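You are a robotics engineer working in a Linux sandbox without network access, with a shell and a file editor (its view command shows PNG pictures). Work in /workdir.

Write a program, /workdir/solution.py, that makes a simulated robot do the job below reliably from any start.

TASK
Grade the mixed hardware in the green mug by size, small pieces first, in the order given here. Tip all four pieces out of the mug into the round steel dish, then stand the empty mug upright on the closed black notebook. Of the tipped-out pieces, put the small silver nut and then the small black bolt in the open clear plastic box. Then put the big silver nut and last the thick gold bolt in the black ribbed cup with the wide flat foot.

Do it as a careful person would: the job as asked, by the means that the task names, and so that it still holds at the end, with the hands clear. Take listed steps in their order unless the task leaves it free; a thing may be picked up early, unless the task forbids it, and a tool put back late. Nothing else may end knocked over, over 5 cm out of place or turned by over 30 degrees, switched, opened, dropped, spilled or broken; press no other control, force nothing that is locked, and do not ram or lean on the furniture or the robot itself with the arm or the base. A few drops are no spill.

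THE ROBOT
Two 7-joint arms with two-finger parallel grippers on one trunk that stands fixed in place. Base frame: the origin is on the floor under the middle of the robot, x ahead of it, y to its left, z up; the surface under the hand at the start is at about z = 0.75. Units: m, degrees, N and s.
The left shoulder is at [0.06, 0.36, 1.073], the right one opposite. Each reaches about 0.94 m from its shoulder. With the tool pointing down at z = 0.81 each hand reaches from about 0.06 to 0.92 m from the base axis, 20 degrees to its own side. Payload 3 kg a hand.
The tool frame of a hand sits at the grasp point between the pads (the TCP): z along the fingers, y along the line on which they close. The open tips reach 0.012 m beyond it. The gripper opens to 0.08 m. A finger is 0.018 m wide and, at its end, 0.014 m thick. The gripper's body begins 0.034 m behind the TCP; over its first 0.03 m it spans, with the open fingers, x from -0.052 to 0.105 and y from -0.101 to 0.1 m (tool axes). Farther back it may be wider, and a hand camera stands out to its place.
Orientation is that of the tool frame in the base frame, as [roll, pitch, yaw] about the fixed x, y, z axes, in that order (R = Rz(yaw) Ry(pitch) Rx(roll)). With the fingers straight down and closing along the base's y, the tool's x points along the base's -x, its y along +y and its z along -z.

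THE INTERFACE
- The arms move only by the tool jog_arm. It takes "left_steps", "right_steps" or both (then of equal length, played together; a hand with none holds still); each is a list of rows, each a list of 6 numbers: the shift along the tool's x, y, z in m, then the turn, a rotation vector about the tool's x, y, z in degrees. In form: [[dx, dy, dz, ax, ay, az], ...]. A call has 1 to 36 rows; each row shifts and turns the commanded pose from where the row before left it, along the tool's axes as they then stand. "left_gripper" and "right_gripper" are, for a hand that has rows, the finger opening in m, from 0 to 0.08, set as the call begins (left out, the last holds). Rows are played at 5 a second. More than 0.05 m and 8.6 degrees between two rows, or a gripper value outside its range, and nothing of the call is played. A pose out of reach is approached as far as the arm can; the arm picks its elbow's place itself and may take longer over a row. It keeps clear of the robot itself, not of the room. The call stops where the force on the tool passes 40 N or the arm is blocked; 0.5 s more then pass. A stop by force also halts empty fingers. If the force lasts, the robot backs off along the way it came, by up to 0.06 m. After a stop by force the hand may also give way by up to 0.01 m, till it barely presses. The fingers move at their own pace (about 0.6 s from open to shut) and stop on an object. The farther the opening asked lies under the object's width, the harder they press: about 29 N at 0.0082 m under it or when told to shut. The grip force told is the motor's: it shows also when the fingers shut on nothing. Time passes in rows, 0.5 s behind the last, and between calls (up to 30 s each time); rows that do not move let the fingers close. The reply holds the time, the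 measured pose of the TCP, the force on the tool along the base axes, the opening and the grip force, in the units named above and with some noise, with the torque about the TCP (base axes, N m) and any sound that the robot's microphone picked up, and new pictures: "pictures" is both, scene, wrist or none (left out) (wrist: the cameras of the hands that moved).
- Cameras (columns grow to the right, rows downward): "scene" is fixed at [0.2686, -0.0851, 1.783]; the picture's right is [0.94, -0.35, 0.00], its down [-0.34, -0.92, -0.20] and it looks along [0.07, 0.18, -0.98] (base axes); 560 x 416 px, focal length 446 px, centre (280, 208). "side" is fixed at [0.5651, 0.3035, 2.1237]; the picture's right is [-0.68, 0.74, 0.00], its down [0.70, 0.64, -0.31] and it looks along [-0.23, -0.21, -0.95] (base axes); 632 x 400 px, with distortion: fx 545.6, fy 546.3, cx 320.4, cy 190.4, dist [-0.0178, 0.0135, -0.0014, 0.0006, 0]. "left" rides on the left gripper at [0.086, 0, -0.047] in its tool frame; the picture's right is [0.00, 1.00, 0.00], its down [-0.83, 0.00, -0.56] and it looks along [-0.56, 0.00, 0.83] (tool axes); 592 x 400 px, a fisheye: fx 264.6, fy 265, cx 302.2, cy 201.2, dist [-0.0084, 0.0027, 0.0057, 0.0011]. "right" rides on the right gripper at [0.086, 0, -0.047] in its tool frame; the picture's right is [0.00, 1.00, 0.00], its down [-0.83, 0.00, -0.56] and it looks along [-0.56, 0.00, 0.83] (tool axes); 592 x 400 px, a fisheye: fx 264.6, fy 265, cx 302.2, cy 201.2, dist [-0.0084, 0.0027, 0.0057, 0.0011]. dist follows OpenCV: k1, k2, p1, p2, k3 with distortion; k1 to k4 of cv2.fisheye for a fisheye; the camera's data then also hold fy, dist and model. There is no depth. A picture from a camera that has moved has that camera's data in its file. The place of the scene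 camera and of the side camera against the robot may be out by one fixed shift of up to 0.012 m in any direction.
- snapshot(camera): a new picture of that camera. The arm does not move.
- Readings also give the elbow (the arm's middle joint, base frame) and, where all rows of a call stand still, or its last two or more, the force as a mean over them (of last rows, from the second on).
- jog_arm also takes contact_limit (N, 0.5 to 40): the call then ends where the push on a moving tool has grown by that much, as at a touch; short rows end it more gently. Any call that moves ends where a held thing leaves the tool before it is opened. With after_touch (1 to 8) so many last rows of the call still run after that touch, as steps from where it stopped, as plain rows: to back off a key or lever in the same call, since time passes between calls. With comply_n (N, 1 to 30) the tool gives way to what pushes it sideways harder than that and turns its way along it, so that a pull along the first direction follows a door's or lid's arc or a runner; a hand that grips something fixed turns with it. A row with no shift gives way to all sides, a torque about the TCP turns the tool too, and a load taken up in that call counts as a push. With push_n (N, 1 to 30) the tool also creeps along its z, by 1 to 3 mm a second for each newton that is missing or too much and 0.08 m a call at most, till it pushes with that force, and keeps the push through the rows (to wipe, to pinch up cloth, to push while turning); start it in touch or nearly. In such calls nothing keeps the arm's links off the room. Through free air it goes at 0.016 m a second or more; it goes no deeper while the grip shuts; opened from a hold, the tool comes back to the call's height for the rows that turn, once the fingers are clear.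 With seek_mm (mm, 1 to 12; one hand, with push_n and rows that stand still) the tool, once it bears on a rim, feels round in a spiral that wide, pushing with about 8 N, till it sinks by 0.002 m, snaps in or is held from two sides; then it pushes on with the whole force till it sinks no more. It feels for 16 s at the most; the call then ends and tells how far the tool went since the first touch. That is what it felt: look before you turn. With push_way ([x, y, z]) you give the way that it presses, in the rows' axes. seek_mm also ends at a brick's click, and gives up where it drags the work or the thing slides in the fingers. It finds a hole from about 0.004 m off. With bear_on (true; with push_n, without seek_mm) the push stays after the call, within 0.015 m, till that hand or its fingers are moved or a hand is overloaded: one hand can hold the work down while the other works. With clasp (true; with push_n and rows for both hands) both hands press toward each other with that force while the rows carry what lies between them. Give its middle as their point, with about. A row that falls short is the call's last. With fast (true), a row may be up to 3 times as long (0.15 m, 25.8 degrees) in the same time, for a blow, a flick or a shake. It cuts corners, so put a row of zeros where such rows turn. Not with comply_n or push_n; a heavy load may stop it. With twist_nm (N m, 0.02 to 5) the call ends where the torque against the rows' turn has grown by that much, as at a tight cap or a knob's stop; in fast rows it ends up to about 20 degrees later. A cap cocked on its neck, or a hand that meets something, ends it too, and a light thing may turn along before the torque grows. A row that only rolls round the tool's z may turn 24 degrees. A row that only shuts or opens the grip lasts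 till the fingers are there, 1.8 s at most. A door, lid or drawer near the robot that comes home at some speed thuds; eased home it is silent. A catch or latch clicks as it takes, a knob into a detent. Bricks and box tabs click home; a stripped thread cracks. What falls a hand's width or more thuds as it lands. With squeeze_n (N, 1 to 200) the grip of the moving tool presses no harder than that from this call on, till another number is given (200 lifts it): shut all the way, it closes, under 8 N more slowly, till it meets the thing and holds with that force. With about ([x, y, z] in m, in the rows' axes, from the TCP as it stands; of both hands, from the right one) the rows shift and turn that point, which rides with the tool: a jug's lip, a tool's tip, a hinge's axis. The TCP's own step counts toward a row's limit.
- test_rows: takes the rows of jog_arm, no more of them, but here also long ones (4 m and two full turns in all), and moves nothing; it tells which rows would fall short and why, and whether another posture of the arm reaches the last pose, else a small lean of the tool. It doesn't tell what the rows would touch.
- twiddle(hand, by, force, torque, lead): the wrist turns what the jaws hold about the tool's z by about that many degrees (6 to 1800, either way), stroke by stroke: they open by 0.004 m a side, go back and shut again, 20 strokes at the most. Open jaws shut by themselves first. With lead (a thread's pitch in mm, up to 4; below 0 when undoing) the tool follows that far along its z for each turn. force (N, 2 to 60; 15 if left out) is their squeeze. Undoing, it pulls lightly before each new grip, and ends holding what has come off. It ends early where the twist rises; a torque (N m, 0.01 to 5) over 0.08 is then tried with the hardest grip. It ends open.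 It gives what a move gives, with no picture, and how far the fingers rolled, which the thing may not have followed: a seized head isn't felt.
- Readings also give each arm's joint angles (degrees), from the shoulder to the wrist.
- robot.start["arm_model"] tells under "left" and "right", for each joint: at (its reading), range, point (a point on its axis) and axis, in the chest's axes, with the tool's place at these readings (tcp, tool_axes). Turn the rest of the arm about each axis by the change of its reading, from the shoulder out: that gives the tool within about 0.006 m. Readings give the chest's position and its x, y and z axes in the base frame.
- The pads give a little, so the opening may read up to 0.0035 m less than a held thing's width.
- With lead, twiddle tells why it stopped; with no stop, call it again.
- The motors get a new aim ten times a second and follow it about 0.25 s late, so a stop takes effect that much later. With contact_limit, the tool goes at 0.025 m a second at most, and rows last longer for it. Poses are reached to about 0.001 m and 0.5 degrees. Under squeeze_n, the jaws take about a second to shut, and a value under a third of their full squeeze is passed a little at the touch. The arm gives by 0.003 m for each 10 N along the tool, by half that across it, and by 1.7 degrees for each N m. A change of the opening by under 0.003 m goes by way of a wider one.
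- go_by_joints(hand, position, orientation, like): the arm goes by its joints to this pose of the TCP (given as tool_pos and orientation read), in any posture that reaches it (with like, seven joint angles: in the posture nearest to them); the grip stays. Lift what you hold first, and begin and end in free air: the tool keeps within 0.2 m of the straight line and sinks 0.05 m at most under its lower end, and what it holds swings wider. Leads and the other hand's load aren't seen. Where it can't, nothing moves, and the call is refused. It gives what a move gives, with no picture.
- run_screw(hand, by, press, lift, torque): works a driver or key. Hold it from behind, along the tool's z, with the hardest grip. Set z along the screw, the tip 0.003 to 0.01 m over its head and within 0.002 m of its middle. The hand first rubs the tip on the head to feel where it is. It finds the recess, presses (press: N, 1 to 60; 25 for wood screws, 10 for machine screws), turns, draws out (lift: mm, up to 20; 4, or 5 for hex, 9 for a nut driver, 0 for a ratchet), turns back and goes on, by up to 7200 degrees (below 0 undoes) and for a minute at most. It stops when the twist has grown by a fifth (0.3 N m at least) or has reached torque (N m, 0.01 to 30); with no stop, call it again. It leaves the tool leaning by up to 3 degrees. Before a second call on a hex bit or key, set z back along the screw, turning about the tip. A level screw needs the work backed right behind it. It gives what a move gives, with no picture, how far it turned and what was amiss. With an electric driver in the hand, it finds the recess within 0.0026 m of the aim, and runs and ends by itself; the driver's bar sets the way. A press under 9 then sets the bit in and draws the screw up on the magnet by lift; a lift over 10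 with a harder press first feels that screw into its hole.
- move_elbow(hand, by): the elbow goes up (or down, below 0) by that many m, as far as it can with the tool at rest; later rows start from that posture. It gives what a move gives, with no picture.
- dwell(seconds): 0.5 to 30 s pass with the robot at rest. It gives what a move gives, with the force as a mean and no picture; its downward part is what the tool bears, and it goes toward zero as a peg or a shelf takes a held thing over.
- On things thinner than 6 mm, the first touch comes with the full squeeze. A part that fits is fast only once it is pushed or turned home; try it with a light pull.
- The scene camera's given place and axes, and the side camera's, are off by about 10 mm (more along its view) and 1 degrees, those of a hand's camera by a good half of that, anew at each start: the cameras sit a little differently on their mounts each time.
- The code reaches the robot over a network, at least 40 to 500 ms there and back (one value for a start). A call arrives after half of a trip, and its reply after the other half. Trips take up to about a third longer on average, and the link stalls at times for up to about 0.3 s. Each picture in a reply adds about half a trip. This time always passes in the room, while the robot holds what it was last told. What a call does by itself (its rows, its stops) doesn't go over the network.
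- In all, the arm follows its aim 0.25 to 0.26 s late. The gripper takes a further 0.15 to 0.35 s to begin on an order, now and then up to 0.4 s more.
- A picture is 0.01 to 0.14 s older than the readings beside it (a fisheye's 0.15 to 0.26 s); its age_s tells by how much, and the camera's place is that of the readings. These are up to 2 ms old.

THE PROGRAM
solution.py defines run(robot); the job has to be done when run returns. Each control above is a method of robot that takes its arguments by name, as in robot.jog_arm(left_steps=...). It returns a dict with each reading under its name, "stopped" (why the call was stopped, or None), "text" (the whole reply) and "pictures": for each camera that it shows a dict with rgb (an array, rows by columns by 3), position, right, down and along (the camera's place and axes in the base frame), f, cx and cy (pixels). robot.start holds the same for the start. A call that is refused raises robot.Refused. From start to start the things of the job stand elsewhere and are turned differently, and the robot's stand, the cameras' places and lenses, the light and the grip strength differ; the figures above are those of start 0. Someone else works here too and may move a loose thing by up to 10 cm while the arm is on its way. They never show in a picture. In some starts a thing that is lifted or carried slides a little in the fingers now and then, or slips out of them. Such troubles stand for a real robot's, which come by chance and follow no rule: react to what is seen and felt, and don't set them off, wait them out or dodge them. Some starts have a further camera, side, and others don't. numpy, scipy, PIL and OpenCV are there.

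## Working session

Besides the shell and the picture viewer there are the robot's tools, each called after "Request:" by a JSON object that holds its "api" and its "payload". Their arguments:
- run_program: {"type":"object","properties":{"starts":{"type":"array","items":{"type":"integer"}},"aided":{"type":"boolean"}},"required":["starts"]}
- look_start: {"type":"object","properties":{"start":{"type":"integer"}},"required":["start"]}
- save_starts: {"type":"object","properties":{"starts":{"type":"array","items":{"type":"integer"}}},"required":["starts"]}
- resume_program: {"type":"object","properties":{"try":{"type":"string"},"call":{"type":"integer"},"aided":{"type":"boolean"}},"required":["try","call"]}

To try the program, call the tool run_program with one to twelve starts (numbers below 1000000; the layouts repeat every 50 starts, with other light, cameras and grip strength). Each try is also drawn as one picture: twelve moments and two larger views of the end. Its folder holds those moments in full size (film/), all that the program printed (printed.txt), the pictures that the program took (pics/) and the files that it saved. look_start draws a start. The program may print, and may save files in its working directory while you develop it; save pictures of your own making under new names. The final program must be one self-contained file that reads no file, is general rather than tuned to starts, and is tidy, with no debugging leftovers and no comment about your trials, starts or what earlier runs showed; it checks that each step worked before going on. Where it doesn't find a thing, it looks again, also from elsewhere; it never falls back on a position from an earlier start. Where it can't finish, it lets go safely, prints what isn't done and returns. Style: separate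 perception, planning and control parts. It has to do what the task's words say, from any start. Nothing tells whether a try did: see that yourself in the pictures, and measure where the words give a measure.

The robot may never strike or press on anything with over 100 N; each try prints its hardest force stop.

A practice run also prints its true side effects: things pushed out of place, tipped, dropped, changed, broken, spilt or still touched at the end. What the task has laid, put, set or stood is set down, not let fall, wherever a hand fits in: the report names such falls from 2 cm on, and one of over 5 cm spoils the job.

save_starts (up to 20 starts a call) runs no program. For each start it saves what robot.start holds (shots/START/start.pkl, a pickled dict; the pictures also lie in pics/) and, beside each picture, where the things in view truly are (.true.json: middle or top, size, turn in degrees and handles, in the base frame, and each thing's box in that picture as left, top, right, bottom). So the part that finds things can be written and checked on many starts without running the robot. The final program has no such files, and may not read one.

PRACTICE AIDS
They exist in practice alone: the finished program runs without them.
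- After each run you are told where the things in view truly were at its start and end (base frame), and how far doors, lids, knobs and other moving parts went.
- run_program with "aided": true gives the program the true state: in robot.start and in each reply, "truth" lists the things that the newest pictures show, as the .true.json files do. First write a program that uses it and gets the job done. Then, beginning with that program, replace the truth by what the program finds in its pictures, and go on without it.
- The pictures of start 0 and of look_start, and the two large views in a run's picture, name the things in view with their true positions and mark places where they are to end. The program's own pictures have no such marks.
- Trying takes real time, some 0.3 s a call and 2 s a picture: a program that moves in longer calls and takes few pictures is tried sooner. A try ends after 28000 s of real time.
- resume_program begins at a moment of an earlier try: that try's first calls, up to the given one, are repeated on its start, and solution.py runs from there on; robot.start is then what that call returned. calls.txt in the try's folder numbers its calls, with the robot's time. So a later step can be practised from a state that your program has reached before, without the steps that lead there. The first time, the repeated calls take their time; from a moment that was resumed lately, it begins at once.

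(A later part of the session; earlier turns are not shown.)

```bash
cd /workdir && cat src/p4_pieces.py
```

```text
# ======================================================================================
# Perception: the nuts and bolts
# ======================================================================================

class Hardware:
    """The shape of a hexagon nut or bolt. Its z is its axis; a bolt's head is at the low end."""

    def __init__(self, name, flats, height, bore=0.0, shank=0.0, length=0.0, tint=None, enough=0.0):
        self.name, self.flats, self.height, self.shank, self.tint = name, flats, height, shank, tint
        self.length, self.enough, self.narrowest = height + length, enough, shank or height
        low, end = -self.length / 2, self.length / 2
        high = low + height
        sides = heading(np.arange(6) * 60.0)
        corners = heading(np.arange(6) * 60.0 + 30) * flats / np.sqrt(3) * 0.98
        spacing = flats / 6.5
        edges = []

        def line(a, b, first, second, radius=0.0):
            count = max(2, int(round(np.linalg.norm(b - a) / spacing)))
            for part in (np.arange(count) + 0.5) / count:
                edges.append(np.r_[a + part * (b - a), (b - a) / count, first, second, radius])

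        def ring(radius, z, face):
            for angle in np.arange(12) * 30.0:
                along = heading(angle + 90) * np.pi * radius / 6
                edges.append(np.r_[at(radius * heading(angle), z), along, face, face, 0.0])

        for i in range(6):
            line(at(corners[i - 1], low), at(corners[i], low), sides[i], -UP)
            line(at(corners[i - 1], high), at(corners[i], high), sides[i], UP)
            line(at(corners[i], low), at(corners[i], high), sides[i], sides[(i + 1) % 6])
        self.parts = [np.vstack([corners + low * UP, corners + high * UP])]
        if shank:
            for radius in (-shank / 2, shank / 2):
                line(high * UP, end * UP, UP, -UP, radius)
            ring(shank / 2 * 0.9, end, UP)
            rod = heading(np.arange(8) * 45.0) * shank / 2
            self.parts.append(np.vstack([rod + high * UP, rod + end * UP]))
        else:
            ring(bore / 2, low, -UP)
            ring(bore / 2, high, UP)
        self.edges = np.array(edges, np.float32)
        self.hull = np.vstack(self.parts)
        self.core = np.outer(np.linspace(low + 0.002, end - 0.002, 8), UP).astype(np.float32)
        self.skin = np.vstack([self._skin(part) for part in self.parts])

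    @staticmethod
    def _skin(part):
        """Points about a millimetre apart on the side of a prism."""
        low, high = np.split(part, 2)
        share = np.linspace(0, 1, 6, endpoint=False)[:, None, None]
        loop = (low + share * (np.roll(low, 1, 0) - low)).reshape(-1, 3)
        rise = high[0, 2] - low[0, 2]
        return np.vstack([loop + z * UP for z in np.linspace(0, rise, int(rise / 0.0015) + 2)])

    def attitudes(self):
        """A coarse set of the ways in which it may lie or lean, as rotation matrices."""
        if self.shank:
            table = [(95, 360, 36, (30,)), (65, 360, 18, (30,)), (120, 360, 18, (30,)),
                     (35, 360, 10, (30,)), (150, 360, 10, (30,)), (0, 60, 3, (0,))]
        else:
            table = [(0, 60, 5, (0,)), (90, 180, 15, (0,)), (25, 360, 10, (0, 30)), (55, 360, 12, (0, 30))]
        return np.array([turn(UP, yaw) @ turn(Y, tilt) @ turn(UP, roll) for tilt, span, count, rolls in table
                         for yaw in np.arange(count) * span / count for roll in rolls], np.float32)


SMALL_NUT = Hardware("small silver nut", 0.010, 0.005, bore=0.0051, enough=0.22)
BIG_NUT = Hardware("big silver nut", 0.017, 0.008, bore=0.0086, enough=0.18)
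BLACK_BOLT = Hardware("small black bolt", 0.008, 0.0035, shank=0.005, length=0.025, tint="black", enough=0.55)
GOLD_BOLT = Hardware("thick gold bolt", 0.013, 0.0053, shank=0.008, length=0.030, tint="gold", enough=0.5)


@dataclass
class Piece:
    kind: Hardware
    middle: np.ndarray
    axes: np.ndarray
    score: float

    def placed(self, points):
        return self.middle + points @ self.axes.T

    def cloud(self):
        return self.placed(self.kind.skin)


def gap_between(a, b):
    return np.linalg.norm(a.cloud()[::3, None] - b.cloud()[None, ::3], axis=-1).min()


class CloseUp(Sheet):
    """A fine map of a spot with loose hardware, with the cues that the pieces are fitted to."""

    def __init__(self, view, middle, half):
        super().__init__(view, middle, half, 0.0004)
        self.fields = {"coarse": self.edges(0.3, 1.9), "fine": self.edges(0.2, 1.0)}
        smooth = blur(self.log, 1.0)
        yellow = smooth @ np.float32([-0.55, 1.0, -0.45])
        yellow -= np.median(yellow[self.clear > 0]) if self.clear.any() else 0.0
        bright = smooth.mean(2)
        dark = cv2.morphologyEx(bright, cv2.MORPH_CLOSE, np.ones((33, 33), np.uint8)) - bright
        gold = np.clip(yellow / 0.12 - 0.4, 0, 1) * (smooth[..., 0] > smooth[..., 1] - 0.05)
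        self.tints = {"gold": gold * self.clear, "black": np.clip(dark / 0.6 - 0.8, 0, 1) * (1 - gold) * self.clear}
        self.taken = np.zeros(bright.shape, np.float32)

    def explain(self, piece):
        """Takes a fitted piece out of the cues, so that no other is fitted to it."""
        cover = np.zeros(self.clear.shape, np.uint8)
        for part in piece.kind.parts:
            fill_hull(cover, self.pixel(piece.placed(part)), 1)
        self.taken = np.maximum(self.taken, cover)
        for field in self.fields.values():
            field[cv2.dilate(cover, disc(1)) > 0] = 0

    def ignore(self, loop):
        """Takes the edge along a known closed line out of the cues."""
        line = cv2.polylines(np.zeros_like(self.clear), [np.round(self.pixel(loop)).astype(np.int32)], True, 1, 7)
        for field in self.fields.values():
            field[line > 0] *= 0.3

    def agreement(self, kind, middles, axes, scale):
        """For each pose: edge support, length of visible edge, and share of the wanted tint."""
        edges = kind.edges
        offset = (middles - self.eye).astype(np.float32)
        towards = unit(np.einsum("hi,hij->hj", -offset, axes)).astype(np.float32)
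        seen = (towards @ edges[:, 6:9].T > 0) | (towards @ edges[:, 9:12].T > 0)
        rays = offset[:, :, None] + (axes.reshape(-1, 3) @ edges[:, :3].T).reshape(len(axes), 3, -1)
        along = (axes.reshape(-1, 3) @ edges[:, 3:6].T).reshape(rays.shape)
        if kind.shank:
            rays += unit(np.cross(axes[:, :, 2], offset)).astype(np.float32)[:, :, None] * edges[:, 12]
        sx, sy = rays[:, 0] / rays[:, 2], rays[:, 1] / rays[:, 2]
        depth = np.float32((self.corner[2] - self.eye[2]) / self.pitch)
        foot = ((self.eye - self.corner)[:2] / self.pitch).astype(np.float32)
        field = cv2.remap(self.fields[scale], foot[0] + depth * sx, foot[1] + depth * sy, cv2.INTER_LINEAR)
        tx, ty = along[:, 0] - sx * along[:, 2], along[:, 1] - sy * along[:, 2]
        size = np.sqrt(tx * tx + ty * ty) + np.float32(1e-7)
        support = (seen * ((tx * tx - ty * ty) * field[..., 0] + 2 * tx * ty * field[..., 1]) / size).sum(1)
        core = self.pixel(middles[:, None] + np.swapaxes(axes @ kind.core.T, 1, 2))
        tint = lookup(self.tints[kind.tint], core).mean(1) if kind.tint else -0.1 * lookup(self.taken, core).mean(1)
        return support, (seen * size).sum(1), tint


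def pose_scores(maps, kind, spots, axes, scale):
    """Scores poses given as spots (x, y, height of the lowest point over the floor) and axes."""
    lowest = (axes[:, 2] @ kind.hull.T).min(1)
    middles = spots + np.outer(maps[0].corner[2] - lowest, UP)
    scores = np.empty(len(spots))
    for i in range(0, len(spots), 2000):
        part = slice(i, i + 2000)
        support, length, tint = np.mean([m.agreement(kind, middles[part], axes[part], scale) for m in maps], 0)
        usual = 0.4 * np.linalg.norm(kind.edges[:, 3:6], axis=1).sum()
        scores[part] = support / np.sqrt(length * usual) + 0.6 * tint
    return scores - 12 * np.abs(spots[:, 2]), middles


def likely_spots(maps, kind, radius):
    """The places on the floor where the pictures show something that might be this piece."""
    floor = maps[0].points[::4, ::4]
    inside = np.linalg.norm(floor - maps[0].points.mean((0, 1)), axis=-1) < radius
    if kind.tint:
        cues, heights, count = [m.tints[kind.tint] for m in maps], (0.004, 0.011, 0.018), 150
    else:
        cues = [blur(np.linalg.norm(m.fields["fine"], axis=2) ** 2, 0.35 * kind.flats / m.pitch) for m in maps]
        heights, count = (0.7 * kind.height,), 900
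    interest = np.max([np.mean([lookup(cue, m.pixel(floor + z * UP)) for cue, m in zip(cues, maps)], 0)
                       for z in heights], 0)
    return floor[inside][np.argsort(-interest[inside])[:count]] * [1, 1, 0]


def fit_piece(maps, kind, radius):
    """The pose of this piece that agrees best with all the maps."""
    places, attitudes = likely_spots(maps, kind, radius), kind.attitudes()
    spots, axes = np.repeat(places, len(attitudes), 0), np.tile(attitudes, (len(places), 1, 1))
    for some, keep in ((maps[::2], 4000), (maps, 400)):
        best = np.argsort(-pose_scores(some, kind, spots, axes, "coarse")[0])[:keep]
        spots, axes = spots[best], axes[best]
    rank = [np.sum(np.linalg.norm(spots[:i] - spot, axis=1) < 0.005) for i, spot in enumerate(spots)]
    seeds = np.flatnonzero(np.array(rank) < 10)[:48]
    spots, axes = spots[seeds], axes[seeds]
    random = np.random.default_rng(0)
    for step, size in enumerate(np.geomspace(1.0, 0.12, 20)):
        shape = (len(spots), 30, 3)
        change = random.normal(size=(2,) + shape) * (random.random((2,) + shape) < 0.6) * size
        change[:, :, 0] = 0
        tried = spots[:, None] + 0.0012 * change[0]
        tried[..., 2] = np.maximum(tried[..., 2], -0.0015)
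        twist = change[1] * [0.003 / kind.length if kind.shank else 0.18, 0.003 / kind.length if kind.shank else 0.18, 0.2]
        turned = axes[:, None] @ Rotation.from_rotvec(twist.reshape(-1, 3)).as_matrix().reshape(shape + (3,))
        tried, turned = tried.reshape(-1, 3), turned.reshape(-1, 3, 3).astype(np.float32)
        scores, middles = pose_scores(maps, kind, tried, turned, "coarse" if step < 5 else "fine")
        best = scores.reshape(shape[:2]).argmax(1) + shape[1] * np.arange(shape[0])
        best = best[np.argsort(-scores[best])[:48 if step < 11 else 12]]
        spots, axes = tried[best], turned[best]
    return Piece(kind, middles[best[0]], axes[0].astype(float), float(scores[best[0]]))


def find_pieces(views, kinds, site):
    """Those of these kinds that lie on the floor of a site. The big and the clear ones are fitted first."""
    radius = site.shape.walls[0].half_x
    maps = [CloseUp(view, site.floor, radius + 0.03) for view in views]
    if site.shape is not PATCH:
        for m in maps:
            m.ignore(site.foot + site.shape.base.points(90) @ turn(UP, site.yaw).T)
    found, fits, wanted = {}, {}, list(kinds)
    while wanted:
        big = [kind for kind in wanted if kind in (GOLD_BOLT, BIG_NUT)]
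        fits = {kind: fits.get(kind) or fit_piece(maps, kind, radius) for kind in big or wanted}
        piece = fits.pop(max(fits, key=lambda kind: fits[kind].score / kind.enough))
        wanted.remove(piece.kind)
        if piece.score > piece.kind.enough and site.holds(piece.middle):
            found[piece.kind] = piece
            for m in maps:
                m.explain(piece)
            fits = {kind: fit for kind, fit in fits.items() if gap_between(fit, piece) > 0.004}
    return found


def mug_is_empty(view, mug):
    """Whether the floor of the mug is plain."""
    sheet = Sheet(view, mug.floor, 0.04, 0.0007)
    bright = sheet.log.mean(2)
    sight = sheet.points + (view.eye - sheet.points) * (mug.rim[2] - mug.floor[2]) / (view.eye[2] - mug.floor[2])
    floor = (mug.distance(sheet.points, MUG.walls[0]) < -0.007) & (mug.distance(sight, MUG.walls[1]) < -0.005)
    return np.abs(blur(bright, 1.2) - blur(bright, 3.5))[floor].max(initial=0.0) < 0.22
```

```bash
cd /workdir && cat src/p5_plan.py src/p6_control.py
```

```text
# ======================================================================================
# Planning: reach and clearance
# ======================================================================================

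class Reach:
    """What one arm can do with ease, judged from the place of its wrist."""

    def __init__(self, shoulder):
        self.shoulder = np.asarray(shoulder, float)
        self.easy_yaw = -45.0 * np.sign(shoulder[1])

    def bearing(self, point):
        return azimuth(np.asarray(point) - self.shoulder)

    def allows(self, pose):
        place, axes = pose
        back = self.shoulder - (place - 0.207 * axes[:, 2])
        stretch = np.linalg.norm(back - 0.088 * unit(back - axes[:, 2] * (back @ axes[:, 2])))
        roll = wrap(azimuth(axes[:, 1]) - 90 - self.bearing(place), self.easy_yaw) - self.easy_yaw
        return 0.245 < stretch < 0.69 and abs(roll) < 135

    def leaning(self, axes, place):
        """The pose place(axes), with the tool leant as little as reach demands; None if out of reach."""
        across = heading(self.bearing(place(axes)) + 90)
        for lean in sorted(np.arange(-42, 43, 2.0), key=abs):
            leant = turn(across, lean) @ axes
            if self.allows((place(leant), leant)):
                return place(leant), leant
        return None

    def over(self, point, yaw):
        return self.leaning(downward(yaw), lambda axes: np.asarray(point))


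STRAIGHT, FLARE, ROOT = 0.016, 0.75, 0.027      # over its straight tip a finger flares out to its root's thickness


def block(low, high, flare=(0.0, 0.0, 0.0, 0.0)):
    """A box in the tool frame as half spaces; its sides (-x, +x, -y, +y) may widen away from the tips."""
    normals = np.array([[-1, 0, flare[0]], [1, 0, flare[1]], [0, -1, flare[2]], [0, 1, flare[3]], [0, 0, -1], [0, 0, 1]])
    return normals, np.r_[-low[0], high[0], -low[1], high[1], -low[2], high[2]] + np.r_[flare, 0, 0] * high[2]


def finger_blocks(opening):
    tip, root = opening / 2 + FINGER, opening / 2 + ROOT
    bend = TIP - STRAIGHT
    knee = bend - (ROOT - FINGER) / FLARE
    return [block((-PAD_HALF, -tip, bend), (PAD_HALF, tip, TIP)),
            block((-PAD_HALF, -tip, knee), (PAD_HALF, tip, bend), (0.1, 0.1, FLARE, FLARE)),
            block((-0.011, -root, -PALM), (0.011, root, knee))]


BODY_BLOCKS = [block((-0.021, -0.101, -0.05), (0.021, 0.101, -PALM), (0.7, 0.7, 0, 0)),
               block((-0.052, -0.104, -0.3), (0.06, 0.104, -0.05)),
               block((0.03, -0.03, -0.1), (0.108, 0.03, -PALM))]
OPEN_HAND = finger_blocks(FULL_OPEN) + BODY_BLOCKS


def lowest(blocks, pose, points, margin):
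    """The height of the TCP at which these blocks, grown sideways by margin, come down on a point."""
    place, axes = pose
    offsets = points - at(place, 0)
    height = -np.inf
    for normals, limits in blocks:
        normals = normals @ axes.T
        rise = np.where(np.abs(normals[:, 2]) < 1e-6, 1e-6, normals[:, 2])
        levels = (offsets @ normals.T - limits - margin * np.hypot(normals[:, 0], normals[:, 1])) / rise
        meets, leaves = levels[:, rise < 0].min(1), levels[:, rise > 0].max(1)
        height = max(height, meets[meets >= leaves].max(initial=-np.inf))
    return height


def cloud_of(things, near=None, radius=0.25):
    points = np.vstack([np.empty((0, 3))] + [thing.cloud() for thing in things])
    return points if near is None else points[np.linalg.norm((points - near)[:, :2], axis=1) < radius]


def plan_vantage(reach, target, eye, tips, yaw, things):
    """A pose with the camera over eye and the finger tips no lower than tips, from which target shows."""
    obstacles = cloud_of(things, eye)
    for change in sorted(np.arange(-180, 180, 20.0), key=abs):
        pose = reach.leaning(downward(yaw + change, 10), lambda axes: at(eye - axes @ CAMERA, tips + TIP))
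        if pose is not None:
            place, axes = pose
            place = at(place, max(place[2], lowest(OPEN_HAND, pose, obstacles, 0.015) + 0.01))
            sight = unit((target - place) @ axes - CAMERA)
            if -0.75 < sight[0] < -0.1 and abs(sight[1]) < 0.6 and (axes @ CAMERA)[2] > 0.01:
                return place, axes
    return None


def plan_transfer(reach, start, goal, level, things):
    """Waypoints up from start, across at level or above whatever is near, and down to goal."""
    obstacles = cloud_of(things)[::5]
    yaws = [wrap(azimuth(axes[:, 1]) - 90, reach.bearing(place) + reach.easy_yaw) for place, axes in (start, goal)]
    count = 1 + int(max(apart(start[0], goal[0]) / 0.06, abs(yaws[1] - yaws[0]) / 45))
    path = [start]
    for share in np.arange(1, count) / count:
        place = start[0] + share * (goal[0] - start[0])
        yaw = yaws[0] + share * (yaws[1] - yaws[0])
        path.append(reach.over(at(place, max(place[2], level)), yaw) or (place, downward(yaw)))
    path.append(goal)
    level = max([level] + [lowest(OPEN_HAND, pose, obstacles, 0.03) + 0.015 for pose in path])
    return [(at(place, max(place[2], level)), axes) for place, axes in path] + [goal]


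# ======================================================================================
# Planning: the mug
# ======================================================================================

# The mug's frame has its origin in the middle of the rim, z up its axis and x towards the lip that
# pours. The fingers pinch the wall on its right, leaning so that the hand ends above the dish.
MUG_GRIP = np.array([0.0, -0.0368, -0.010]), downward(0, -40)
MUG_HOLD = -MUG_GRIP[1].T @ MUG_GRIP[0], MUG_GRIP[1].T
LIP = np.array([0.039, 0.0, 0.0])


def carrying(hold, place, yaw, tilt=0.0, point=np.zeros(3)):
    """The tool pose that puts this point of the held mug at place, with the mug tipped towards yaw."""
    mug_axes = turn(UP, yaw) @ turn(Y, tilt)
    axes = mug_axes @ hold[1].T
    return place - mug_axes @ point - axes @ hold[0], axes


def first_in_reach(reach, paths):
    return next((path for path in paths if all(reach.allows(pose) for pose in path)), None)


def plan_mug_grip(reach, mug, handle):
    """Above the rim and on it, with the handle out of the camera's way and on top while pouring."""
    return first_in_reach(reach, ([carrying(MUG_HOLD, mug.rim + rise * UP, handle - behind) for rise in (0.035, 0.0)]
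                                  for behind in (145, 130, 160, 115, 175, 100, 190, 85)))


def plan_glance(reach, spot, tilt, level):
    """Holds the mug beside a spot so that the camera sees past it."""
    def poses(yaw):
        return [carrying(MUG_HOLD, at(spot - 0.135 * heading(yaw - 90) + 0.045 * heading(yaw), level), yaw, tilt)]
    return first_in_reach(reach, (poses(reach.bearing(spot) + off) for off in (90, 75, 105, 60, 45, 30, 15)))


def plan_pour(reach, hold, dish):
    """Four paths: down to the dish, a slow tipping with the lip circling to spread the pieces, the
    last of the tipping, and up again."""
    for yaw in reach.bearing(dish.foot) + np.array([90, 105, 75, 120, 60, 135]):
        def lip(rise, tilt, ahead=-0.035, aside=0.0):
            return carrying(hold, dish.rim + ahead * heading(yaw) + aside * heading(yaw - 90) + rise * UP, yaw, tilt, LIP)

        swirl = [lip(0.011 + i * 4e-5, 92 + 0.3 * i, -0.031 - 0.012 * np.cos(i * np.pi / 3), 0.026 * np.sin(i * np.pi / 3))
                 for i in range(67)]
        paths = ([lip(0.105, 45), lip(0.055, 70), swirl[0]], swirl[1:], [lip(0.022, 120), lip(0.03, 126)],
                 [lip(0.05, 85), lip(0.11, 45)])
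        if all(reach.allows(pose) for path in paths for pose in path):
            return paths
    return None


def plan_stand(reach, hold, foot):
    """Upright over the place, and just above it."""
    def poses(yaw):
        return [carrying(hold, foot + (MUG.top.z + rise) * UP, yaw) for rise in (0.04, 0.008)]
    return first_in_reach(reach, (poses(reach.bearing(foot) + off) for off in (60, 45, 75, 30, 90, 15, 105, 0, 120)))


# ======================================================================================
# Planning: the nuts and bolts
# ======================================================================================

@dataclass
class Grasp:
    kind: Hardware
    pose: tuple         # with the finger tips at their final height
    opening: float
    width: float        # of the piece between the pads
    clear: float        # the height of the TCP at which the fingers are above all that is near
    load: np.ndarray    # points on the held piece, in the tool frame
    firm: bool          # enough of the piece is between the pads to carry it far
    cost: float


GOOD_GRASP = 8.0        # a costlier grasp is tried only after the neighbours have been cleared away
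SQUEEZE = 18.0
DRAG = 0.036


def finger_room(own, others):
    """For points in grasp axes (x across the pads, y along the closing line, z over the tips):
    the places of the two pads when open, and how far they keep from everything."""
    beside = own[(np.abs(own[:, 0]) < PAD_HALF + 0.002) & (own[:, 2] > -0.001), 1]
    low, high = beside.min(), beside.max()
    others = others[others[:, 2] > -0.001]
    thick = np.clip(FINGER + FLARE * (others[:, 2] - STRAIGHT), FINGER, ROOT)
    best = -1.0, low, high
    for margin in (0.003, 0.002, 0.001, 0.0003):
        lane = np.abs(others[:, 0]) < PAD_HALF + margin
        ahead = others[:, 1] > (low + high) / 2
        rooms = (low - (others[:, 1] + thick)[lane & ~ahead].max(initial=-1.0),
                 (others[:, 1] - thick)[lane & ahead].min(initial=1.0) - high)
        gaps = np.clip(np.array(rooms) * 0.55, 0.0012, 0.005)
        best = max(best, (min(margin, *(rooms - gaps), *gaps), low - gaps[0], high + gaps[1]))
    return best


def plan_grasp(reach, piece, floor, neighbours, things, failed=()):
    """The cheapest way to pinch a piece from above; None if the fingers fit nowhere."""
    own, near, around = piece.cloud(), cloud_of(neighbours + things, piece.middle, 0.06), cloud_of(things, piece.middle)
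    own = own - max(own[:, 2].min() - floor, 0) * (own[:, 2].min() - floor < 0.0025) * UP
    kind, options = piece.kind, []
    narrowest = kind.shank or (kind.height if abs(piece.axes[2, 2]) < 0.5 else kind.flats)
    for yaw, rise in itertools.product(np.arange(0, 180, 6.0), (0.0007, 0.004, 0.007, 0.011)):
        frame, origin = turn(UP, yaw), at(piece.middle, floor + rise)
        points, others = (own - origin) @ frame, (near - origin) @ frame
        extent = np.ptp(points[:, 0])
        for shift in np.arange(-0.018, 0.0181, 0.0015):
            moved = points - shift * X
            between = moved[np.abs(moved[:, 0]) < PAD_HALF]
            pinched = between[between[:, 2] > (0.0015 if rise < 0.001 else 0.003)]
            if len(pinched) < 8:
                continue
            width, share = np.ptp(pinched[:, 1]), np.ptp(pinched[:, 0]) / min(extent, 0.017)
            if share < 0.35 or not 0.9 * narrowest < width < narrowest + 0.009:
                continue
            room, low, high = finger_room(moved, others - shift * X)
            if room < -0.0005:
                continue
            cost = (1.6 * (3 - 1000 * room) + 200 * (width - narrowest) + 9 * max(0.9 - share, 0) + 120 * abs(shift)
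                    + 1.5 * (rise > 0.001))
            middle = origin + frame @ [shift, (low + high) / 2, 0]
            cost += 4 * sum(apart(middle, place) < 0.006 and abs(wrap(yaw - tried, 0, 180)) < 25 for place, tried in failed)
            options.append((cost, yaw, middle, high - low, width, share, moved - np.median(pinched[:, 1]) * Y))
    for cost, yaw, tips, opening, width, share, held in sorted(options, key=lambda option: option[0])[:60]:
        for way in sorted((yaw, yaw + 180), key=lambda way: abs(wrap(way - reach.bearing(tips), -20) + 20)):
            pose = reach.leaning(downward(way), lambda axes: tips - TIP * axes[:, 2] + PAD_HALF * abs(axes[2, 0]) * UP)
            if pose is not None and lowest(BODY_BLOCKS, pose, around, 0.008) < pose[0][2] - 0.002:
                held = held @ turn(UP, yaw).T @ downward(way) + TIP * UP
                clear = lowest(finger_blocks(opening), pose, np.vstack([own, near]), 0.003) + 0.002
                return Grasp(kind, pose, opening, width, max(clear, pose[0][2] + 0.006), held, share > 0.6, cost)
    return None


def covers(upper, lower):
    """Whether a piece lies on another."""
    gaps = upper.cloud()[::3, None] - lower.cloud()[None, ::3]
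    above = gaps[..., 2][np.hypot(gaps[..., 0], gaps[..., 1]) < 0.0012]
    return above.size > 12 and np.median(above) > 0.003


def plan_release(reach, grasp, opening, vessel, inside, things):
    """The pose for letting go in a vessel: as low as the hand fits, and apart from the pieces inside."""
    obstacles, pieces = cloud_of(things, vessel.foot), cloud_of(inside)
    low, high = grasp.load.min(0), grasp.load.max(0)
    outline = vessel.shape.walls[0]
    step = outline.half_y / 4
    margin = 0.001 if vessel.shape is CUP else 0.004
    grid = np.dstack(np.meshgrid(np.arange(-8, 9), np.arange(-3, 4), 0)).reshape(-1, 3) * step
    best_cost, best = np.inf, None
    for spot in vessel.floor + grid[outline.distance(grid) < -0.012] @ turn(UP, vessel.yaw).T:
        for yaw in reach.bearing(spot) + np.arange(-90, 76, 15.0):
            pose = reach.leaning(downward(yaw), lambda axes: at(spot - axes @ (low + high) / 2, vessel.rim[2]))
            if pose is None:
                continue
            load = pose[0] + grasp.load[::4] @ pose[1].T
            wall = -vessel.distance(load, outline).max()
            others = np.linalg.norm((pieces - spot)[:, :2], axis=1).min(initial=1.0) - (high - low)[:2].mean() / 2
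            cost = (-0.8 * min(wall, 0.022) - 0.5 * min(others, 0.03) + 0.02 * apart(spot, vessel.foot)
                    + 1e-5 * abs(yaw - reach.bearing(spot)))
            if wall < 0.002 or cost > best_cost:
                continue
            resting = pose[0][2] + vessel.floor[2] - load[:, 2].min()
            height = max(resting, lowest(finger_blocks(opening) + BODY_BLOCKS, pose, obstacles, margin) + 0.0015,
                         lowest(finger_blocks(opening) + [block(low, high)], pose, pieces, 0.0),
                         vessel.floor[2] + TIP + PAD_HALF * abs(pose[1][2, 0]))
            if cost + height - resting < best_cost:
                best_cost, best = cost + height - resting, (at(pose[0], height), pose[1])
    return best


def plan_drag(reach, piece, neighbours, things, towards):
    """Where to put the shut finger tips on a piece, and the shift that draws it into the open.
    The shift runs slantwise to a level axis, so that the piece slides and does not roll away."""
    own, others = piece.cloud(), cloud_of(neighbours)
    near = cloud_of(neighbours + things, piece.middle, 0.06)
    top = own[own[:, 2] > own[:, 2].max() - 0.0015].mean(0)
    inward = azimuth(towards - top)
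    touches = []
    for lead, aside in itertools.product(np.arange(0.0, 0.0071, 0.001), (0.0, -0.004, 0.004, -0.008, 0.008)):
        pose = reach.over(top + turn(UP, inward) @ [lead, aside, TIP], wrap(inward, reach.bearing(top) - 10, 180))
        if pose is not None:
            held_up = lowest(finger_blocks(0.0), pose, near, 0.001) - pose[0][2]
            touches.append((3 * max(held_up, -0.001) + 0.3 * lead + 0.2 * abs(aside), pose))

    def way_cost(way):
        end = own[::8] + DRAG * heading(way)
        crowding = np.linalg.norm((others[::8, None] - end)[..., :2], axis=-1).min(initial=0.02)
        rolling = abs(heading(way + 90) @ piece.axes[:, 2])
        return 0.1 * max(rolling - 0.75, 0) + 0.3 * np.linalg.norm((end - towards)[:, :2], axis=1).max() - crowding

    if not touches:
        return None
    return min(touches, key=lambda touch: touch[0])[1], DRAG * heading(min(inward + np.arange(-60, 61, 10.0), key=way_cost))


# ======================================================================================
# Control
# ======================================================================================

STILL = [[0.0] * 6]
MOST_ROWS = 36
STEP, SWING = 0.045, 8.0        # the longest shift and turn of a row


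class Unfinished(Exception):
    """A step of the job cannot be done."""


class Setback(Exception):
    """An attempt has failed in a way that a fresh look may mend."""


class Unreached(Setback):
    """The arm has fallen short of a pose."""


class Slipped(Setback):
    """The hand has lost what it held."""


def rows_through(start, poses, step=STEP, swing=SWING, least=1):
    """Rows for jog_arm that lead from start through these poses."""
    rows, (place, axes) = [], start
    for goal, goal_axes in poses:
        rotation = Rotation.from_matrix(axes.T @ goal_axes).as_rotvec(degrees=True)
        count = max(least, int(np.ceil(max(np.linalg.norm(goal - place) / step, np.linalg.norm(rotation) / swing))))
        for _ in range(count):
            rows.append(np.r_[(goal - place) @ axes / count, rotation / count].tolist())
            axes = axes @ Rotation.from_rotvec(rotation / count, degrees=True).as_matrix()
        place = goal
    return rows


class Hand:
    """One arm with its gripper and camera. Every move is reckoned from the measured pose."""

    def __init__(self, robot, side):
        self.robot, self.side = robot, side
        self.reach = Reach([0.06, 0.36 if side == "left" else -0.36, 1.073])
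        self.mount = np.zeros(6)
        self.held = 0.0         # the width of what the fingers hold
        self.read(robot.start)
        self.easy_joints = self.reply[side + "_joint angles"]

    def read(self, reply):
        self.reply = reply
        self.pose = tool_pose(reply, self.side)
        self.width = reply[self.side + "_width"]

    def view(self):
        return View(self.reply, self.side, self.mount)

    def raised(self, rise):
        return self.pose[0] + rise * UP, self.pose[1]

    def miss(self, pose):
        """How far the tool is from a pose, with a degree counted as 1.5 mm."""
        angle = np.degrees(Rotation.from_matrix(self.pose[1].T @ pose[1]).magnitude())
        return max(np.linalg.norm(self.pose[0] - pose[0]), 0.0015 * angle)

    def play(self, rows, opening=None, picture=False, **options):
        """Plays any number of rows and tells whether they were stopped."""
        if opening is not None:
            options[self.side + "_gripper"] = float(np.clip(opening, 0, FULL_OPEN))
        for first in range(0, len(rows), MOST_ROWS):
            if picture and first + MOST_ROWS >= len(rows):
                options["pictures"] = "wrist"
            self.read(self.robot.jog_arm(**{self.side + "_steps": rows[first:first + MOST_ROWS]}, **options))
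            stopped = self.reply["stopped"]
            if self.held and (self.width < 0.3 * self.held or "left the tool" in (stopped or "")):
                self.held = 0.0
                raise Slipped("it has slipped from the fingers")
            if stopped:
                return True
        return False

    def move(self, poses, step=STEP, swing=SWING, rest=0, **options):
        """Moves through poses in free air, and checks that the last is reached."""
        if self.play(rows_through(self.pose, poses, step, swing) + STILL * rest, **options):
            self.play(rows_through(self.pose, [self.raised(0.02)]))
            raise Setback("the arm was stopped")
        if self.miss(poses[-1]) > 0.008:
            self.play(STILL * 3)
        if self.miss(poses[-1]) > 0.008:
            self.play(rows_through(poses[-1], [self.pose]))
            raise Unreached("the arm has fallen short")

    def look(self, poses, **options):
        self.move(poses, rest=3, picture=True, **options)
        return self.view()

    def feel(self, pose, slow, step=0.002, limit=3.0):
        """Goes down to a pose, with short rows over the last slow part, and stops at a touch.
        Tells how far above the pose it has ended."""
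        near = pose[0] + min(slow, self.pose[0][2] - pose[0][2]) * UP, pose[1]
        self.play(rows_through(self.pose, [near], 0.005) + rows_through(near, [pose], step), contact_limit=limit)
        return self.pose[0][2] - pose[0][2]

    def shut(self, squeeze, least, most):
        """Shuts the fingers and tells whether they hold something of the expected width."""
        self.play(STILL * 3, opening=0.0, squeeze_n=squeeze)
        self.held = self.width if least < self.width < most else 0.0
        return bool(self.held)

    def open(self, opening):
        self.held = 0.0
        self.play(STILL * 3, opening=opening)

    def unwind(self):
        """Brings the arm back to an easy posture, well above the table."""
        place = at(self.reach.shoulder + 0.42 * heading(self.reach.bearing(self.pose[0])), 1.0)
        self.play(rows_through(self.pose, [self.raised(max(0.95 - self.pose[0][2], 0.0))]))
        try:
            self.read(self.robot.go_by_joints(hand=self.side, position=place.tolist(), like=self.easy_joints,
                                              orientation=[180.0, 0.0, float(wrap(self.reach.bearing(place) + 180))]))
        except self.robot.Refused:
            pass


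def look_with_both(hands, poses):
    """Moves the hands together and gives their views."""
    count = max(len(rows_through(hand.pose, [pose])) for hand, pose in zip(hands, poses))
    rows = [rows_through(hand.pose, [pose], least=count) + STILL * 3 for hand, pose in zip(hands, poses)]
    for first in range(0, count + 3, MOST_ROWS):
        steps = {hand.side + "_steps": own[first:first + MOST_ROWS] for hand, own in zip(hands, rows)}
        reply = hands[0].robot.jog_arm(**steps, pictures="wrist")
        for hand in hands:
            hand.read(reply)
        if reply["stopped"]:
            break
    return [hand.view() for hand in hands]
```

```bash
cd /workdir && cat src/p7_job.py
```

```text
# ======================================================================================
# The job
# ======================================================================================

ORDER = ((SMALL_NUT, BOX), (BLACK_BOLT, BOX), (BIG_NUT, CUP), (GOLD_BOLT, CUP))
# Place, yaw and pitch of the left camera while it surveys the table; the right one mirrors it.
SURVEY = (((0.36, 0.22, 1.17), 0, 18), ((0.42, 0.36, 1.02), -55, 10), ((0.36, 0.30, 1.00), 0, -5),
          ((0.44, 0.28, 1.00), 55, 30), ((0.45, 0.28, 1.02), 0, 45))
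WORK_AREA = (0.6, 0.05), 0.5
MOVED_BY = 0.125        # how far to search for a thing that someone may have moved


class Bench:
    """The two hands and what is known of the things on the table."""

    def __init__(self, robot):
        self.left, self.right = Hand(robot, "left"), Hand(robot, "right")
        self.table = 0.75
        self.things = {}

    def others(self, shape=None):
        return [thing for thing in self.things.values() if thing.shape is not shape]

    def survey(self):
        """Calibrates both cameras and finds the things."""
        hands = self.left, self.right
        views = [[hand.view() for hand in hands]]
        for (x, y, z), yaw, pitch in SURVEY:
            views.append(look_with_both(hands, [camera_pose((x, y, z), yaw, pitch),
                                                camera_pose((x, -y - 0.05, z), -yaw, pitch)]))
        levels = []
        for hand, own in zip(hands, zip(*views)):
            hand.mount, level = calibrate(own, self.table)
            levels.append(level)
        self.table = float(np.mean(levels))
        overview = [view for pair in views[:2] + views[-2:] for view in pair]
        for shape in (MUG, DISH, NOTEBOOK, BOX, CUP):
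            thing = find_thing(overview, shape, at(WORK_AREA[0], self.table), WORK_AREA[1], self.others())
            if thing:
                self.things[shape] = thing

    def travel(self, hand, goal, **options):
        """Takes a hand over everything to a pose."""
        level = self.table + 0.1 if apart(hand.pose[0], goal[0]) > 0.12 else 0.0
        hand.move(plan_transfer(hand.reach, hand.pose, goal, level, self.others()), **options)

    def park(self, hand):
        """Takes a hand out of the other's way."""
        place = np.array([0.4, 0.5 * np.sign(hand.reach.shoulder[1]), 1.1])
        if apart(hand.pose[0], place) > 0.02:
            self.travel(hand, (place, downward(hand.reach.bearing(place))))

    def look_down(self, hand, target, tips, yaw, offset, **options):
        """A view of a point from nearly overhead; None if the hand cannot get there."""
        pose = plan_vantage(hand.reach, target, target - offset * heading(yaw), tips, yaw, self.others())
        if pose is None:
            return None
        self.travel(hand, pose, rest=3, picture=True, **options)
        return hand.view()

    def recognise(self, views, shape, spot, reach):
        """Looks for a thing in these views and notes where it is; the mug may stand on another thing."""
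        if shape is MUG:
            levels = [self.table] + [self.things[base].floor[2] for base in (NOTEBOOK, DISH) if base in self.things
                                     and self.things[base].holds(spot, -reach)]
            found = [find_thing(views, shape, at(spot, level), reach) for level in levels]
            found = [mug for mug in found if mug and abs(self.support(mug.foot) - mug.foot[2]) < 0.004]
        else:
            taken = [thing for thing in self.others(shape) if thing.shape is not MUG]
            found = [find_thing(views, shape, at(spot, self.table), reach, taken)]
        best = max(filter(None, found), key=lambda thing: thing.score, default=None)
        if best:
            self.things[shape] = best
        return best

    def support(self, point):
        """The height of the surface under a point."""
        return max([self.table] + [thing.floor[2] for thing in self.others(MUG) if thing.holds(point)])

    def locate(self, hand, shape, near=None, **options):
        """Finds a thing from right above it, searching ever wider; gives it with the view."""
        if near is None:
            near = self.things[shape].foot if shape in self.things else at(WORK_AREA[0], self.table)
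        around = [near + radius * heading(way) for radius in (0.12, 0.25) for way in range(0, 360, 90)]
        for index, spot in enumerate([near] + around):
            for higher in (0.1 if index else 0.0, 0.0, 0.0):
                target = at(spot, self.table + shape.top.z)
                yaw = hand.reach.bearing(spot) + hand.reach.easy_yaw / 2
                view = self.look_down(hand, target, target[2] + 0.06 + higher, yaw, 0.05, **options)
                thing = view and self.recognise([view], shape, spot, MOVED_BY + higher)
                if not thing:
                    break
                if apart(thing.foot, spot) < 0.02 and not higher:
                    return thing, view
                spot = thing.foot
        raise Unfinished(f"the {shape.name} is nowhere to be seen")

    def confirm(self, view, shape):
        """Checks with a last view that a thing still stands where the plan has it."""
        if shape is not PATCH and not find_again([view], self.things[shape]):
            raise Setback(f"the {shape.name} has moved")


def persist(attempt, hand, tries, failure):
    """Repeats an attempt until it tells of success."""
    for _ in range(tries):
        try:
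            if attempt():
                return
        except Setback as setback:
            print(f"{failure}: {setback}; trying again")
            if isinstance(setback, Unreached):
                hand.unwind()
    raise Unfinished(failure)


class MugWork:
    """Emptying the mug and standing it on the notebook, with the right hand."""

    def __init__(self, bench):
        self.bench, self.hand = bench, bench.right
        self.poured = False
        self.lifted = False

    def take(self):
        """Pinches the mug's wall and lifts it."""
        bench, hand = self.bench, self.hand
        near = hand.pose[0] + hand.pose[1] @ MUG_HOLD[0] if self.lifted else None
        if self.lifted:
            bench.things.pop(MUG, None)
            hand.move([hand.raised(max(bench.table + 0.18 - hand.pose[0][2], 0.02))])
        self.lifted = False
        mug, view = bench.locate(hand, MUG, near, opening=FULL_OPEN)
        path = plan_mug_grip(hand.reach, mug, handle_side([view], mug))
        if path is None:
            raise Unfinished("the mug is out of reach")
        above, on_rim = path
        if not mug_is_there(hand.look([(above[0] + 0.03 * UP, above[1]), above], opening=0.036), mug):
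            raise Setback("the mug has moved")
        if hand.feel(on_rim, 0.0, limit=4.0) > 0.004 or not hand.shut(200, 0.003, 0.011):
            hand.open(0.036)
            hand.move([hand.raised(0.05)], step=0.02)
            raise Setback("the fingers have missed the mug's wall")
        self.lifted = True
        del bench.things[MUG]
        hand.move([hand.raised(0.06)], step=0.015)

    def glance(self, shape):
        """Carries the mug up to a thing and finds that thing anew; gives it, and how the mug sits."""
        bench, hand = self.bench, self.hand
        spot = bench.things[shape].foot
        for shift in np.array([(0, 0), (0, 0), (0.05, 0), (-0.05, 0), (0, 0.05), (0, -0.05)]):
            path = plan_glance(hand.reach, spot + at(shift, 0), 45, bench.table + 0.18)
            if path is None:
                continue
            view = hand.look(path, step=0.035, swing=7.0)
            thing = bench.recognise([view], shape, spot, MOVED_BY)
            if thing and apart(thing.foot, spot) < 0.025:
                return thing, mug_in_hand(view, MUG_HOLD)
            spot = thing.foot if thing else spot
        raise Unfinished(f"the {shape.name} is not to be seen within reach")

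    def pour(self):
        if not self.hand.held:
            self.take()
        dish, hold = self.glance(DISH)
        path = plan_pour(self.hand.reach, hold, dish)
        if path is None:
            raise Unfinished("the dish is out of reach")
        descent, swirl, emptying, ascent = path
        self.hand.move(descent, step=0.02, swing=6.0)
        self.hand.move(swirl)
        self.hand.move(emptying, swing=3.0, rest=1)
        self.poured = True
        self.hand.move(ascent, step=0.03, swing=7.0)

    def set_down(self, hold, foot):
        """Lowers the mug until it stands, and lets go."""
        hand = self.hand
        path = plan_stand(hand.reach, hold, foot)
        if path is None:
            raise Unfinished("the place for the mug is out of reach")
        hand.move(path, step=0.025, swing=7.0, rest=1)
        if not 0.003 < hand.feel(hand.raised(-0.022), 0.022, 0.003, 4.0):
            hand.move([hand.raised(0.05)], step=0.02)
            raise Setback("the mug has found nothing to stand on")
        hand.open(0.03)
        self.lifted = False
        self.bench.things[MUG] = Thing(MUG, foot, 0.0, 0.0)
        hand.move([hand.raised(0.05)], step=0.02)

    def stand(self):
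        """Stands the mug on the notebook and tells whether it is seen there, upright and empty."""
        if not self.hand.held:
            self.take()
        notebook, hold = self.glance(NOTEBOOK)
        self.set_down(hold, notebook.floor)
        mug, view = self.bench.locate(self.hand, MUG, opening=FULL_OPEN)
        self.poured = mug_is_empty(view, mug)
        return self.poured and notebook.holds(mug.foot, MUG.base.corner)

    def attempt(self):
        if not self.poured:
            self.pour()
        return self.stand()

    def run(self):
        for shape in (DISH, NOTEBOOK):
            if shape not in self.bench.things:
                self.bench.locate(self.hand, shape)
        persist(self.attempt, self.hand, 8, "the mug does not stand empty on the notebook")
        self.bench.park(self.hand)

    def let_go(self):
        """Stands a mug that is still held on the notebook."""
        if self.hand.held:
            self.set_down(MUG_HOLD, self.bench.things[NOTEBOOK].floor)


class Grading:
    """Moving the pieces from the dish to their vessels, with the left hand."""

    def __init__(self, bench):
        self.bench, self.hand = bench, bench.left
        self.loose = [kind for kind, _ in ORDER]
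        self.graded = {BOX: {}, CUP: {}}
        self.failed = []        # grasps that have come to nothing, as (place, yaw)
        self.shifted = []       # the kinds that have been moved to make room, in turn
        self.variation = itertools.cycle((0, 18, -18))      # of the yaws from which a site is seen
        self.grasp = None
        self.fallen = None      # where the piece at hand was last known to be, if not in the dish

    def inspect(self, site, kinds, count=5):
        """Finds pieces on a site, with views from all round; gives the site as it now stands, too."""
        bench, hand = self.bench, self.hand
        for _ in range(3):
            middle = hand.reach.bearing(site.foot) + hand.reach.easy_yaw + next(self.variation)
            yaws = middle + np.linspace(-1, 1, count) * min(115, 40 * (count - 1))
            if wrap(azimuth(hand.pose[1][:, 1]) - 90, middle) > middle:
                yaws = yaws[::-1]
            tips = max(site.floor[2] + 0.045, site.rim[2] + 0.015)
            offset = min(0.05, site.shape.walls[0].half_y)
            views = [bench.look_down(hand, site.floor, tips, yaw, offset, opening=FULL_OPEN) for yaw in yaws]
            views = [view for view in views if view]
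            if len(views) < 2:
                break
            if site.shape is PATCH:
                return site, find_pieces(views, kinds, site)
            seen = find_again(views, site)
            if seen:
                bench.things[site.shape] = seen
                return seen, find_pieces(views, kinds, seen)
            site, _ = bench.locate(hand, site.shape)
        raise Setback(f"the {site.shape.name} cannot be seen well")

    def plan(self, site, piece, pieces):
        neighbours = [other for other in pieces.values() if other is not piece]
        too_tall = piece.kind is GOLD_BOLT and abs(piece.axes[2, 2]) > 0.8 and site.shape is DISH
        if too_tall or any(covers(other, piece) for other in neighbours):
            return None
        return plan_grasp(self.hand.reach, piece, site.floor[2], neighbours, self.bench.others(), self.failed)

    def pick(self, site, grasp):
        bench, hand = self.bench, self.hand
        place, axes = grasp.pose
        above = at(place, max(grasp.clear + 0.004, site.rim[2] + TIP + 0.006)), axes
        bench.travel(hand, above, opening=grasp.opening, rest=3, picture=True)
        bench.confirm(hand.view(), site.shape)
        hand.move([(at(place, grasp.clear), axes)], step=0.015, rest=1)
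        self.failed.append((place + TIP * axes[:, 2], azimuth(axes[:, 1]) - 90))
        short = hand.feel(grasp.pose, 0.012)
        if hand.reply["stopped"] and short < 0.002:
            hand.move([hand.raised(0.0006)])
        if short > 0.002 or not hand.shut(SQUEEZE, 0.5 * grasp.kind.narrowest, grasp.width + 0.002):
            hand.open(grasp.opening)
            hand.move([above], step=0.015)
            raise Setback(f"the fingers have missed the {grasp.kind.name}")
        self.grasp, self.failed = grasp, []
        hand.move([above], step=0.012)

    def put(self, vessel, inside):
        """Sets the held piece down in a vessel."""
        bench, hand = self.bench, self.hand
        opening = max(hand.held, self.grasp.kind.narrowest) + 0.004
        pose = plan_release(hand.reach, self.grasp, opening, vessel, inside, bench.others())
        if pose is None:
            raise Unfinished(f"the hand finds no way into the {vessel.shape.name}")
        above = at(pose[0], max(pose[0][2], vessel.rim[2] + TIP) + 0.018), pose[1]
        bench.travel(hand, above, rest=3, picture=True)
        bench.confirm(hand.view(), vessel.shape)
        if hand.feel(pose, 0.006, 0.003) > 0.008 and hand.pose[0][2] > vessel.rim[2] + TIP - 0.003:
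            hand.move([above], step=0.015)
            raise Setback(f"the hand has met the {vessel.shape.name}")
        hand.open(opening)
        hand.move([above], step=0.012)

    def drag(self, dish, piece, pieces):
        """Draws a piece into the open with the shut finger tips."""
        bench, hand = self.bench, self.hand
        neighbours = [other for other in pieces.values() if other is not piece]
        plan = plan_drag(hand.reach, piece, neighbours, bench.others(), dish.floor)
        if plan is None:
            raise Setback(f"the {piece.kind.name} is out of reach")
        (place, axes), shift = plan
        above = at(place, max(place[2], dish.rim[2] + TIP) + 0.008), axes
        bench.travel(hand, above, opening=0.0, rest=3, picture=True)
        bench.confirm(hand.view(), DISH)
        hand.feel((place - 0.004 * UP, axes), 0.01, limit=2.0)
        hand.play(STILL * 3 + rows_through(hand.pose, [(hand.pose[0] + shift, axes)], 0.003), push_n=3)
        hand.move([(at(hand.pose[0], above[0][2]), axes)], step=0.015)

    def make_room(self, dish, kind, pieces):
        """Moves the piece that is most in the way of this kind, or that piece itself."""
        target = pieces.get(kind)

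        def merit(piece):
            nearness = -200 * gap_between(piece, target) + 3 * covers(piece, target) if target and piece is not target else 0
            return nearness + 100 * piece.middle[2] - 1.5 * self.shifted.count(piece.kind) - (piece is target)

        near = [piece for piece in pieces.values() if target is None or gap_between(piece, target) < 0.02]
        near = sorted(near, key=merit, reverse=True)
        if not near:
            raise Setback("the dish looks empty")
        for piece in near:
            grasp = self.shifted.count(piece.kind) < (3 if target else 1) and self.plan(dish, piece, pieces)
            if grasp and grasp.cost < 2 * GOOD_GRASP:
                self.shifted.append(piece.kind)
                self.pick(dish, grasp)
                if piece is not target or not grasp.firm:
                    self.put(dish, list(pieces.values()))
                return
        self.shifted.append(near[0].kind)
        self.drag(dish, near[0], pieces)

    def search(self, kind):
        """Looks for a fallen piece; gives the site where it lies and what is seen there."""
        bench, spot = self.bench, self.fallen
        sites = [bench.things[shape] for shape in (DISH, BOX, CUP)]
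        for patch in [spot] + [spot + 0.1 * heading(way) for way in range(0, 360, 60)]:
            if not any(site.holds(patch, 0.02) for site in sites):
                sites.append(Thing(PATCH, at(patch, bench.support(patch)), 0.0, 0.0))
        for site in sorted(sites, key=lambda site: site.distance(spot, site.shape.top)):
            kinds = self.loose if site.shape is DISH else [kind, *self.graded.get(site.shape, ())]
            try:
                site, pieces = self.inspect(site, kinds)
            except Setback:
                continue
            if kind in pieces:
                return site, pieces
        raise Unfinished(f"the {kind.name} is nowhere to be seen")

    def fetch(self, kind, shape):
        """Takes a step towards holding the piece; tells whether it is found in its vessel instead."""
        if self.fallen is None:
            site, pieces = self.inspect(self.bench.things[DISH], self.loose)
        else:
            site, pieces = self.search(kind)
            self.fallen = None if site.shape is DISH else pieces[kind].middle
        if site.shape is shape:
            self.graded[shape] = pieces
            return True
        grasp = kind in pieces and self.plan(site, pieces[kind], pieces)
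        if grasp and (grasp.firm and grasp.cost < GOOD_GRASP or site.shape is not DISH):
            self.pick(site, grasp)
        elif site.shape is not DISH:
            raise Unfinished(f"the {kind.name} cannot be gripped where it lies")
        elif kind not in pieces and len(self.shifted) > len(pieces):
            self.fallen = site.floor
        else:
            self.make_room(site, kind, pieces)
        return False

    def deliver(self, kind, shape):
        """Puts the held piece in its vessel and tells whether it is seen there."""
        before = self.bench.things.get(shape)
        vessel, _ = self.bench.locate(self.hand, shape)
        inside = list(self.graded[shape].values()) if before and apart(before.foot, vessel.foot) < 0.01 else []
        self.put(vessel, inside)
        self.fallen = vessel.floor
        vessel, pieces = self.inspect(vessel, [kind, *self.graded[shape]], 3)
        if kind in pieces:
            self.graded[shape].update(pieces)
        return kind in pieces

    def attempt(self, kind, shape):
        try:
            if self.hand.held and self.grasp.kind is not kind:
                self.put(self.bench.locate(self.hand, DISH)[0], [])
            if not self.hand.held and self.fetch(kind, shape):
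                return True
            return bool(self.hand.held) and self.deliver(kind, shape)
        except Slipped:
            if self.grasp.kind is kind:
                self.fallen = self.hand.pose[0]
            raise

    def run(self, kind, shape):
        self.shifted, self.fallen = [], None
        persist(lambda: self.attempt(kind, shape), self.hand, 16, f"the {kind.name} is not in the {shape.name}")
        self.loose.remove(kind)

    def let_go(self):
        """Puts a piece that is still held back in the dish."""
        if self.hand.held:
            self.put(self.bench.locate(self.hand, DISH)[0], [])


def run(robot):
    bench = Bench(robot)
    mug_work, grading = MugWork(bench), Grading(bench)
    steps = [("tip the pieces into the dish and stand the mug on the notebook", mug_work.run)]
    steps += [(f"put the {kind.name} in the {shape.name}", functools.partial(grading.run, kind, shape))
              for kind, shape in ORDER]
    try:
        bench.survey()
        bench.park(bench.left)
        while steps:
            steps[0][1]()
            steps.pop(0)
    except (Unfinished, Setback, robot.Refused) as trouble:
        print(f"Stopped: {trouble}. Not done: " + "; ".join(name for name, _ in steps) + ".")
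    for work in (mug_work, grading):
        try:
            work.let_go()
            bench.park(work.hand)
        except (Unfinished, Setback, robot.Refused) as trouble:
            print(f"The {work.hand.side} hand is not clear: {trouble}.")
```

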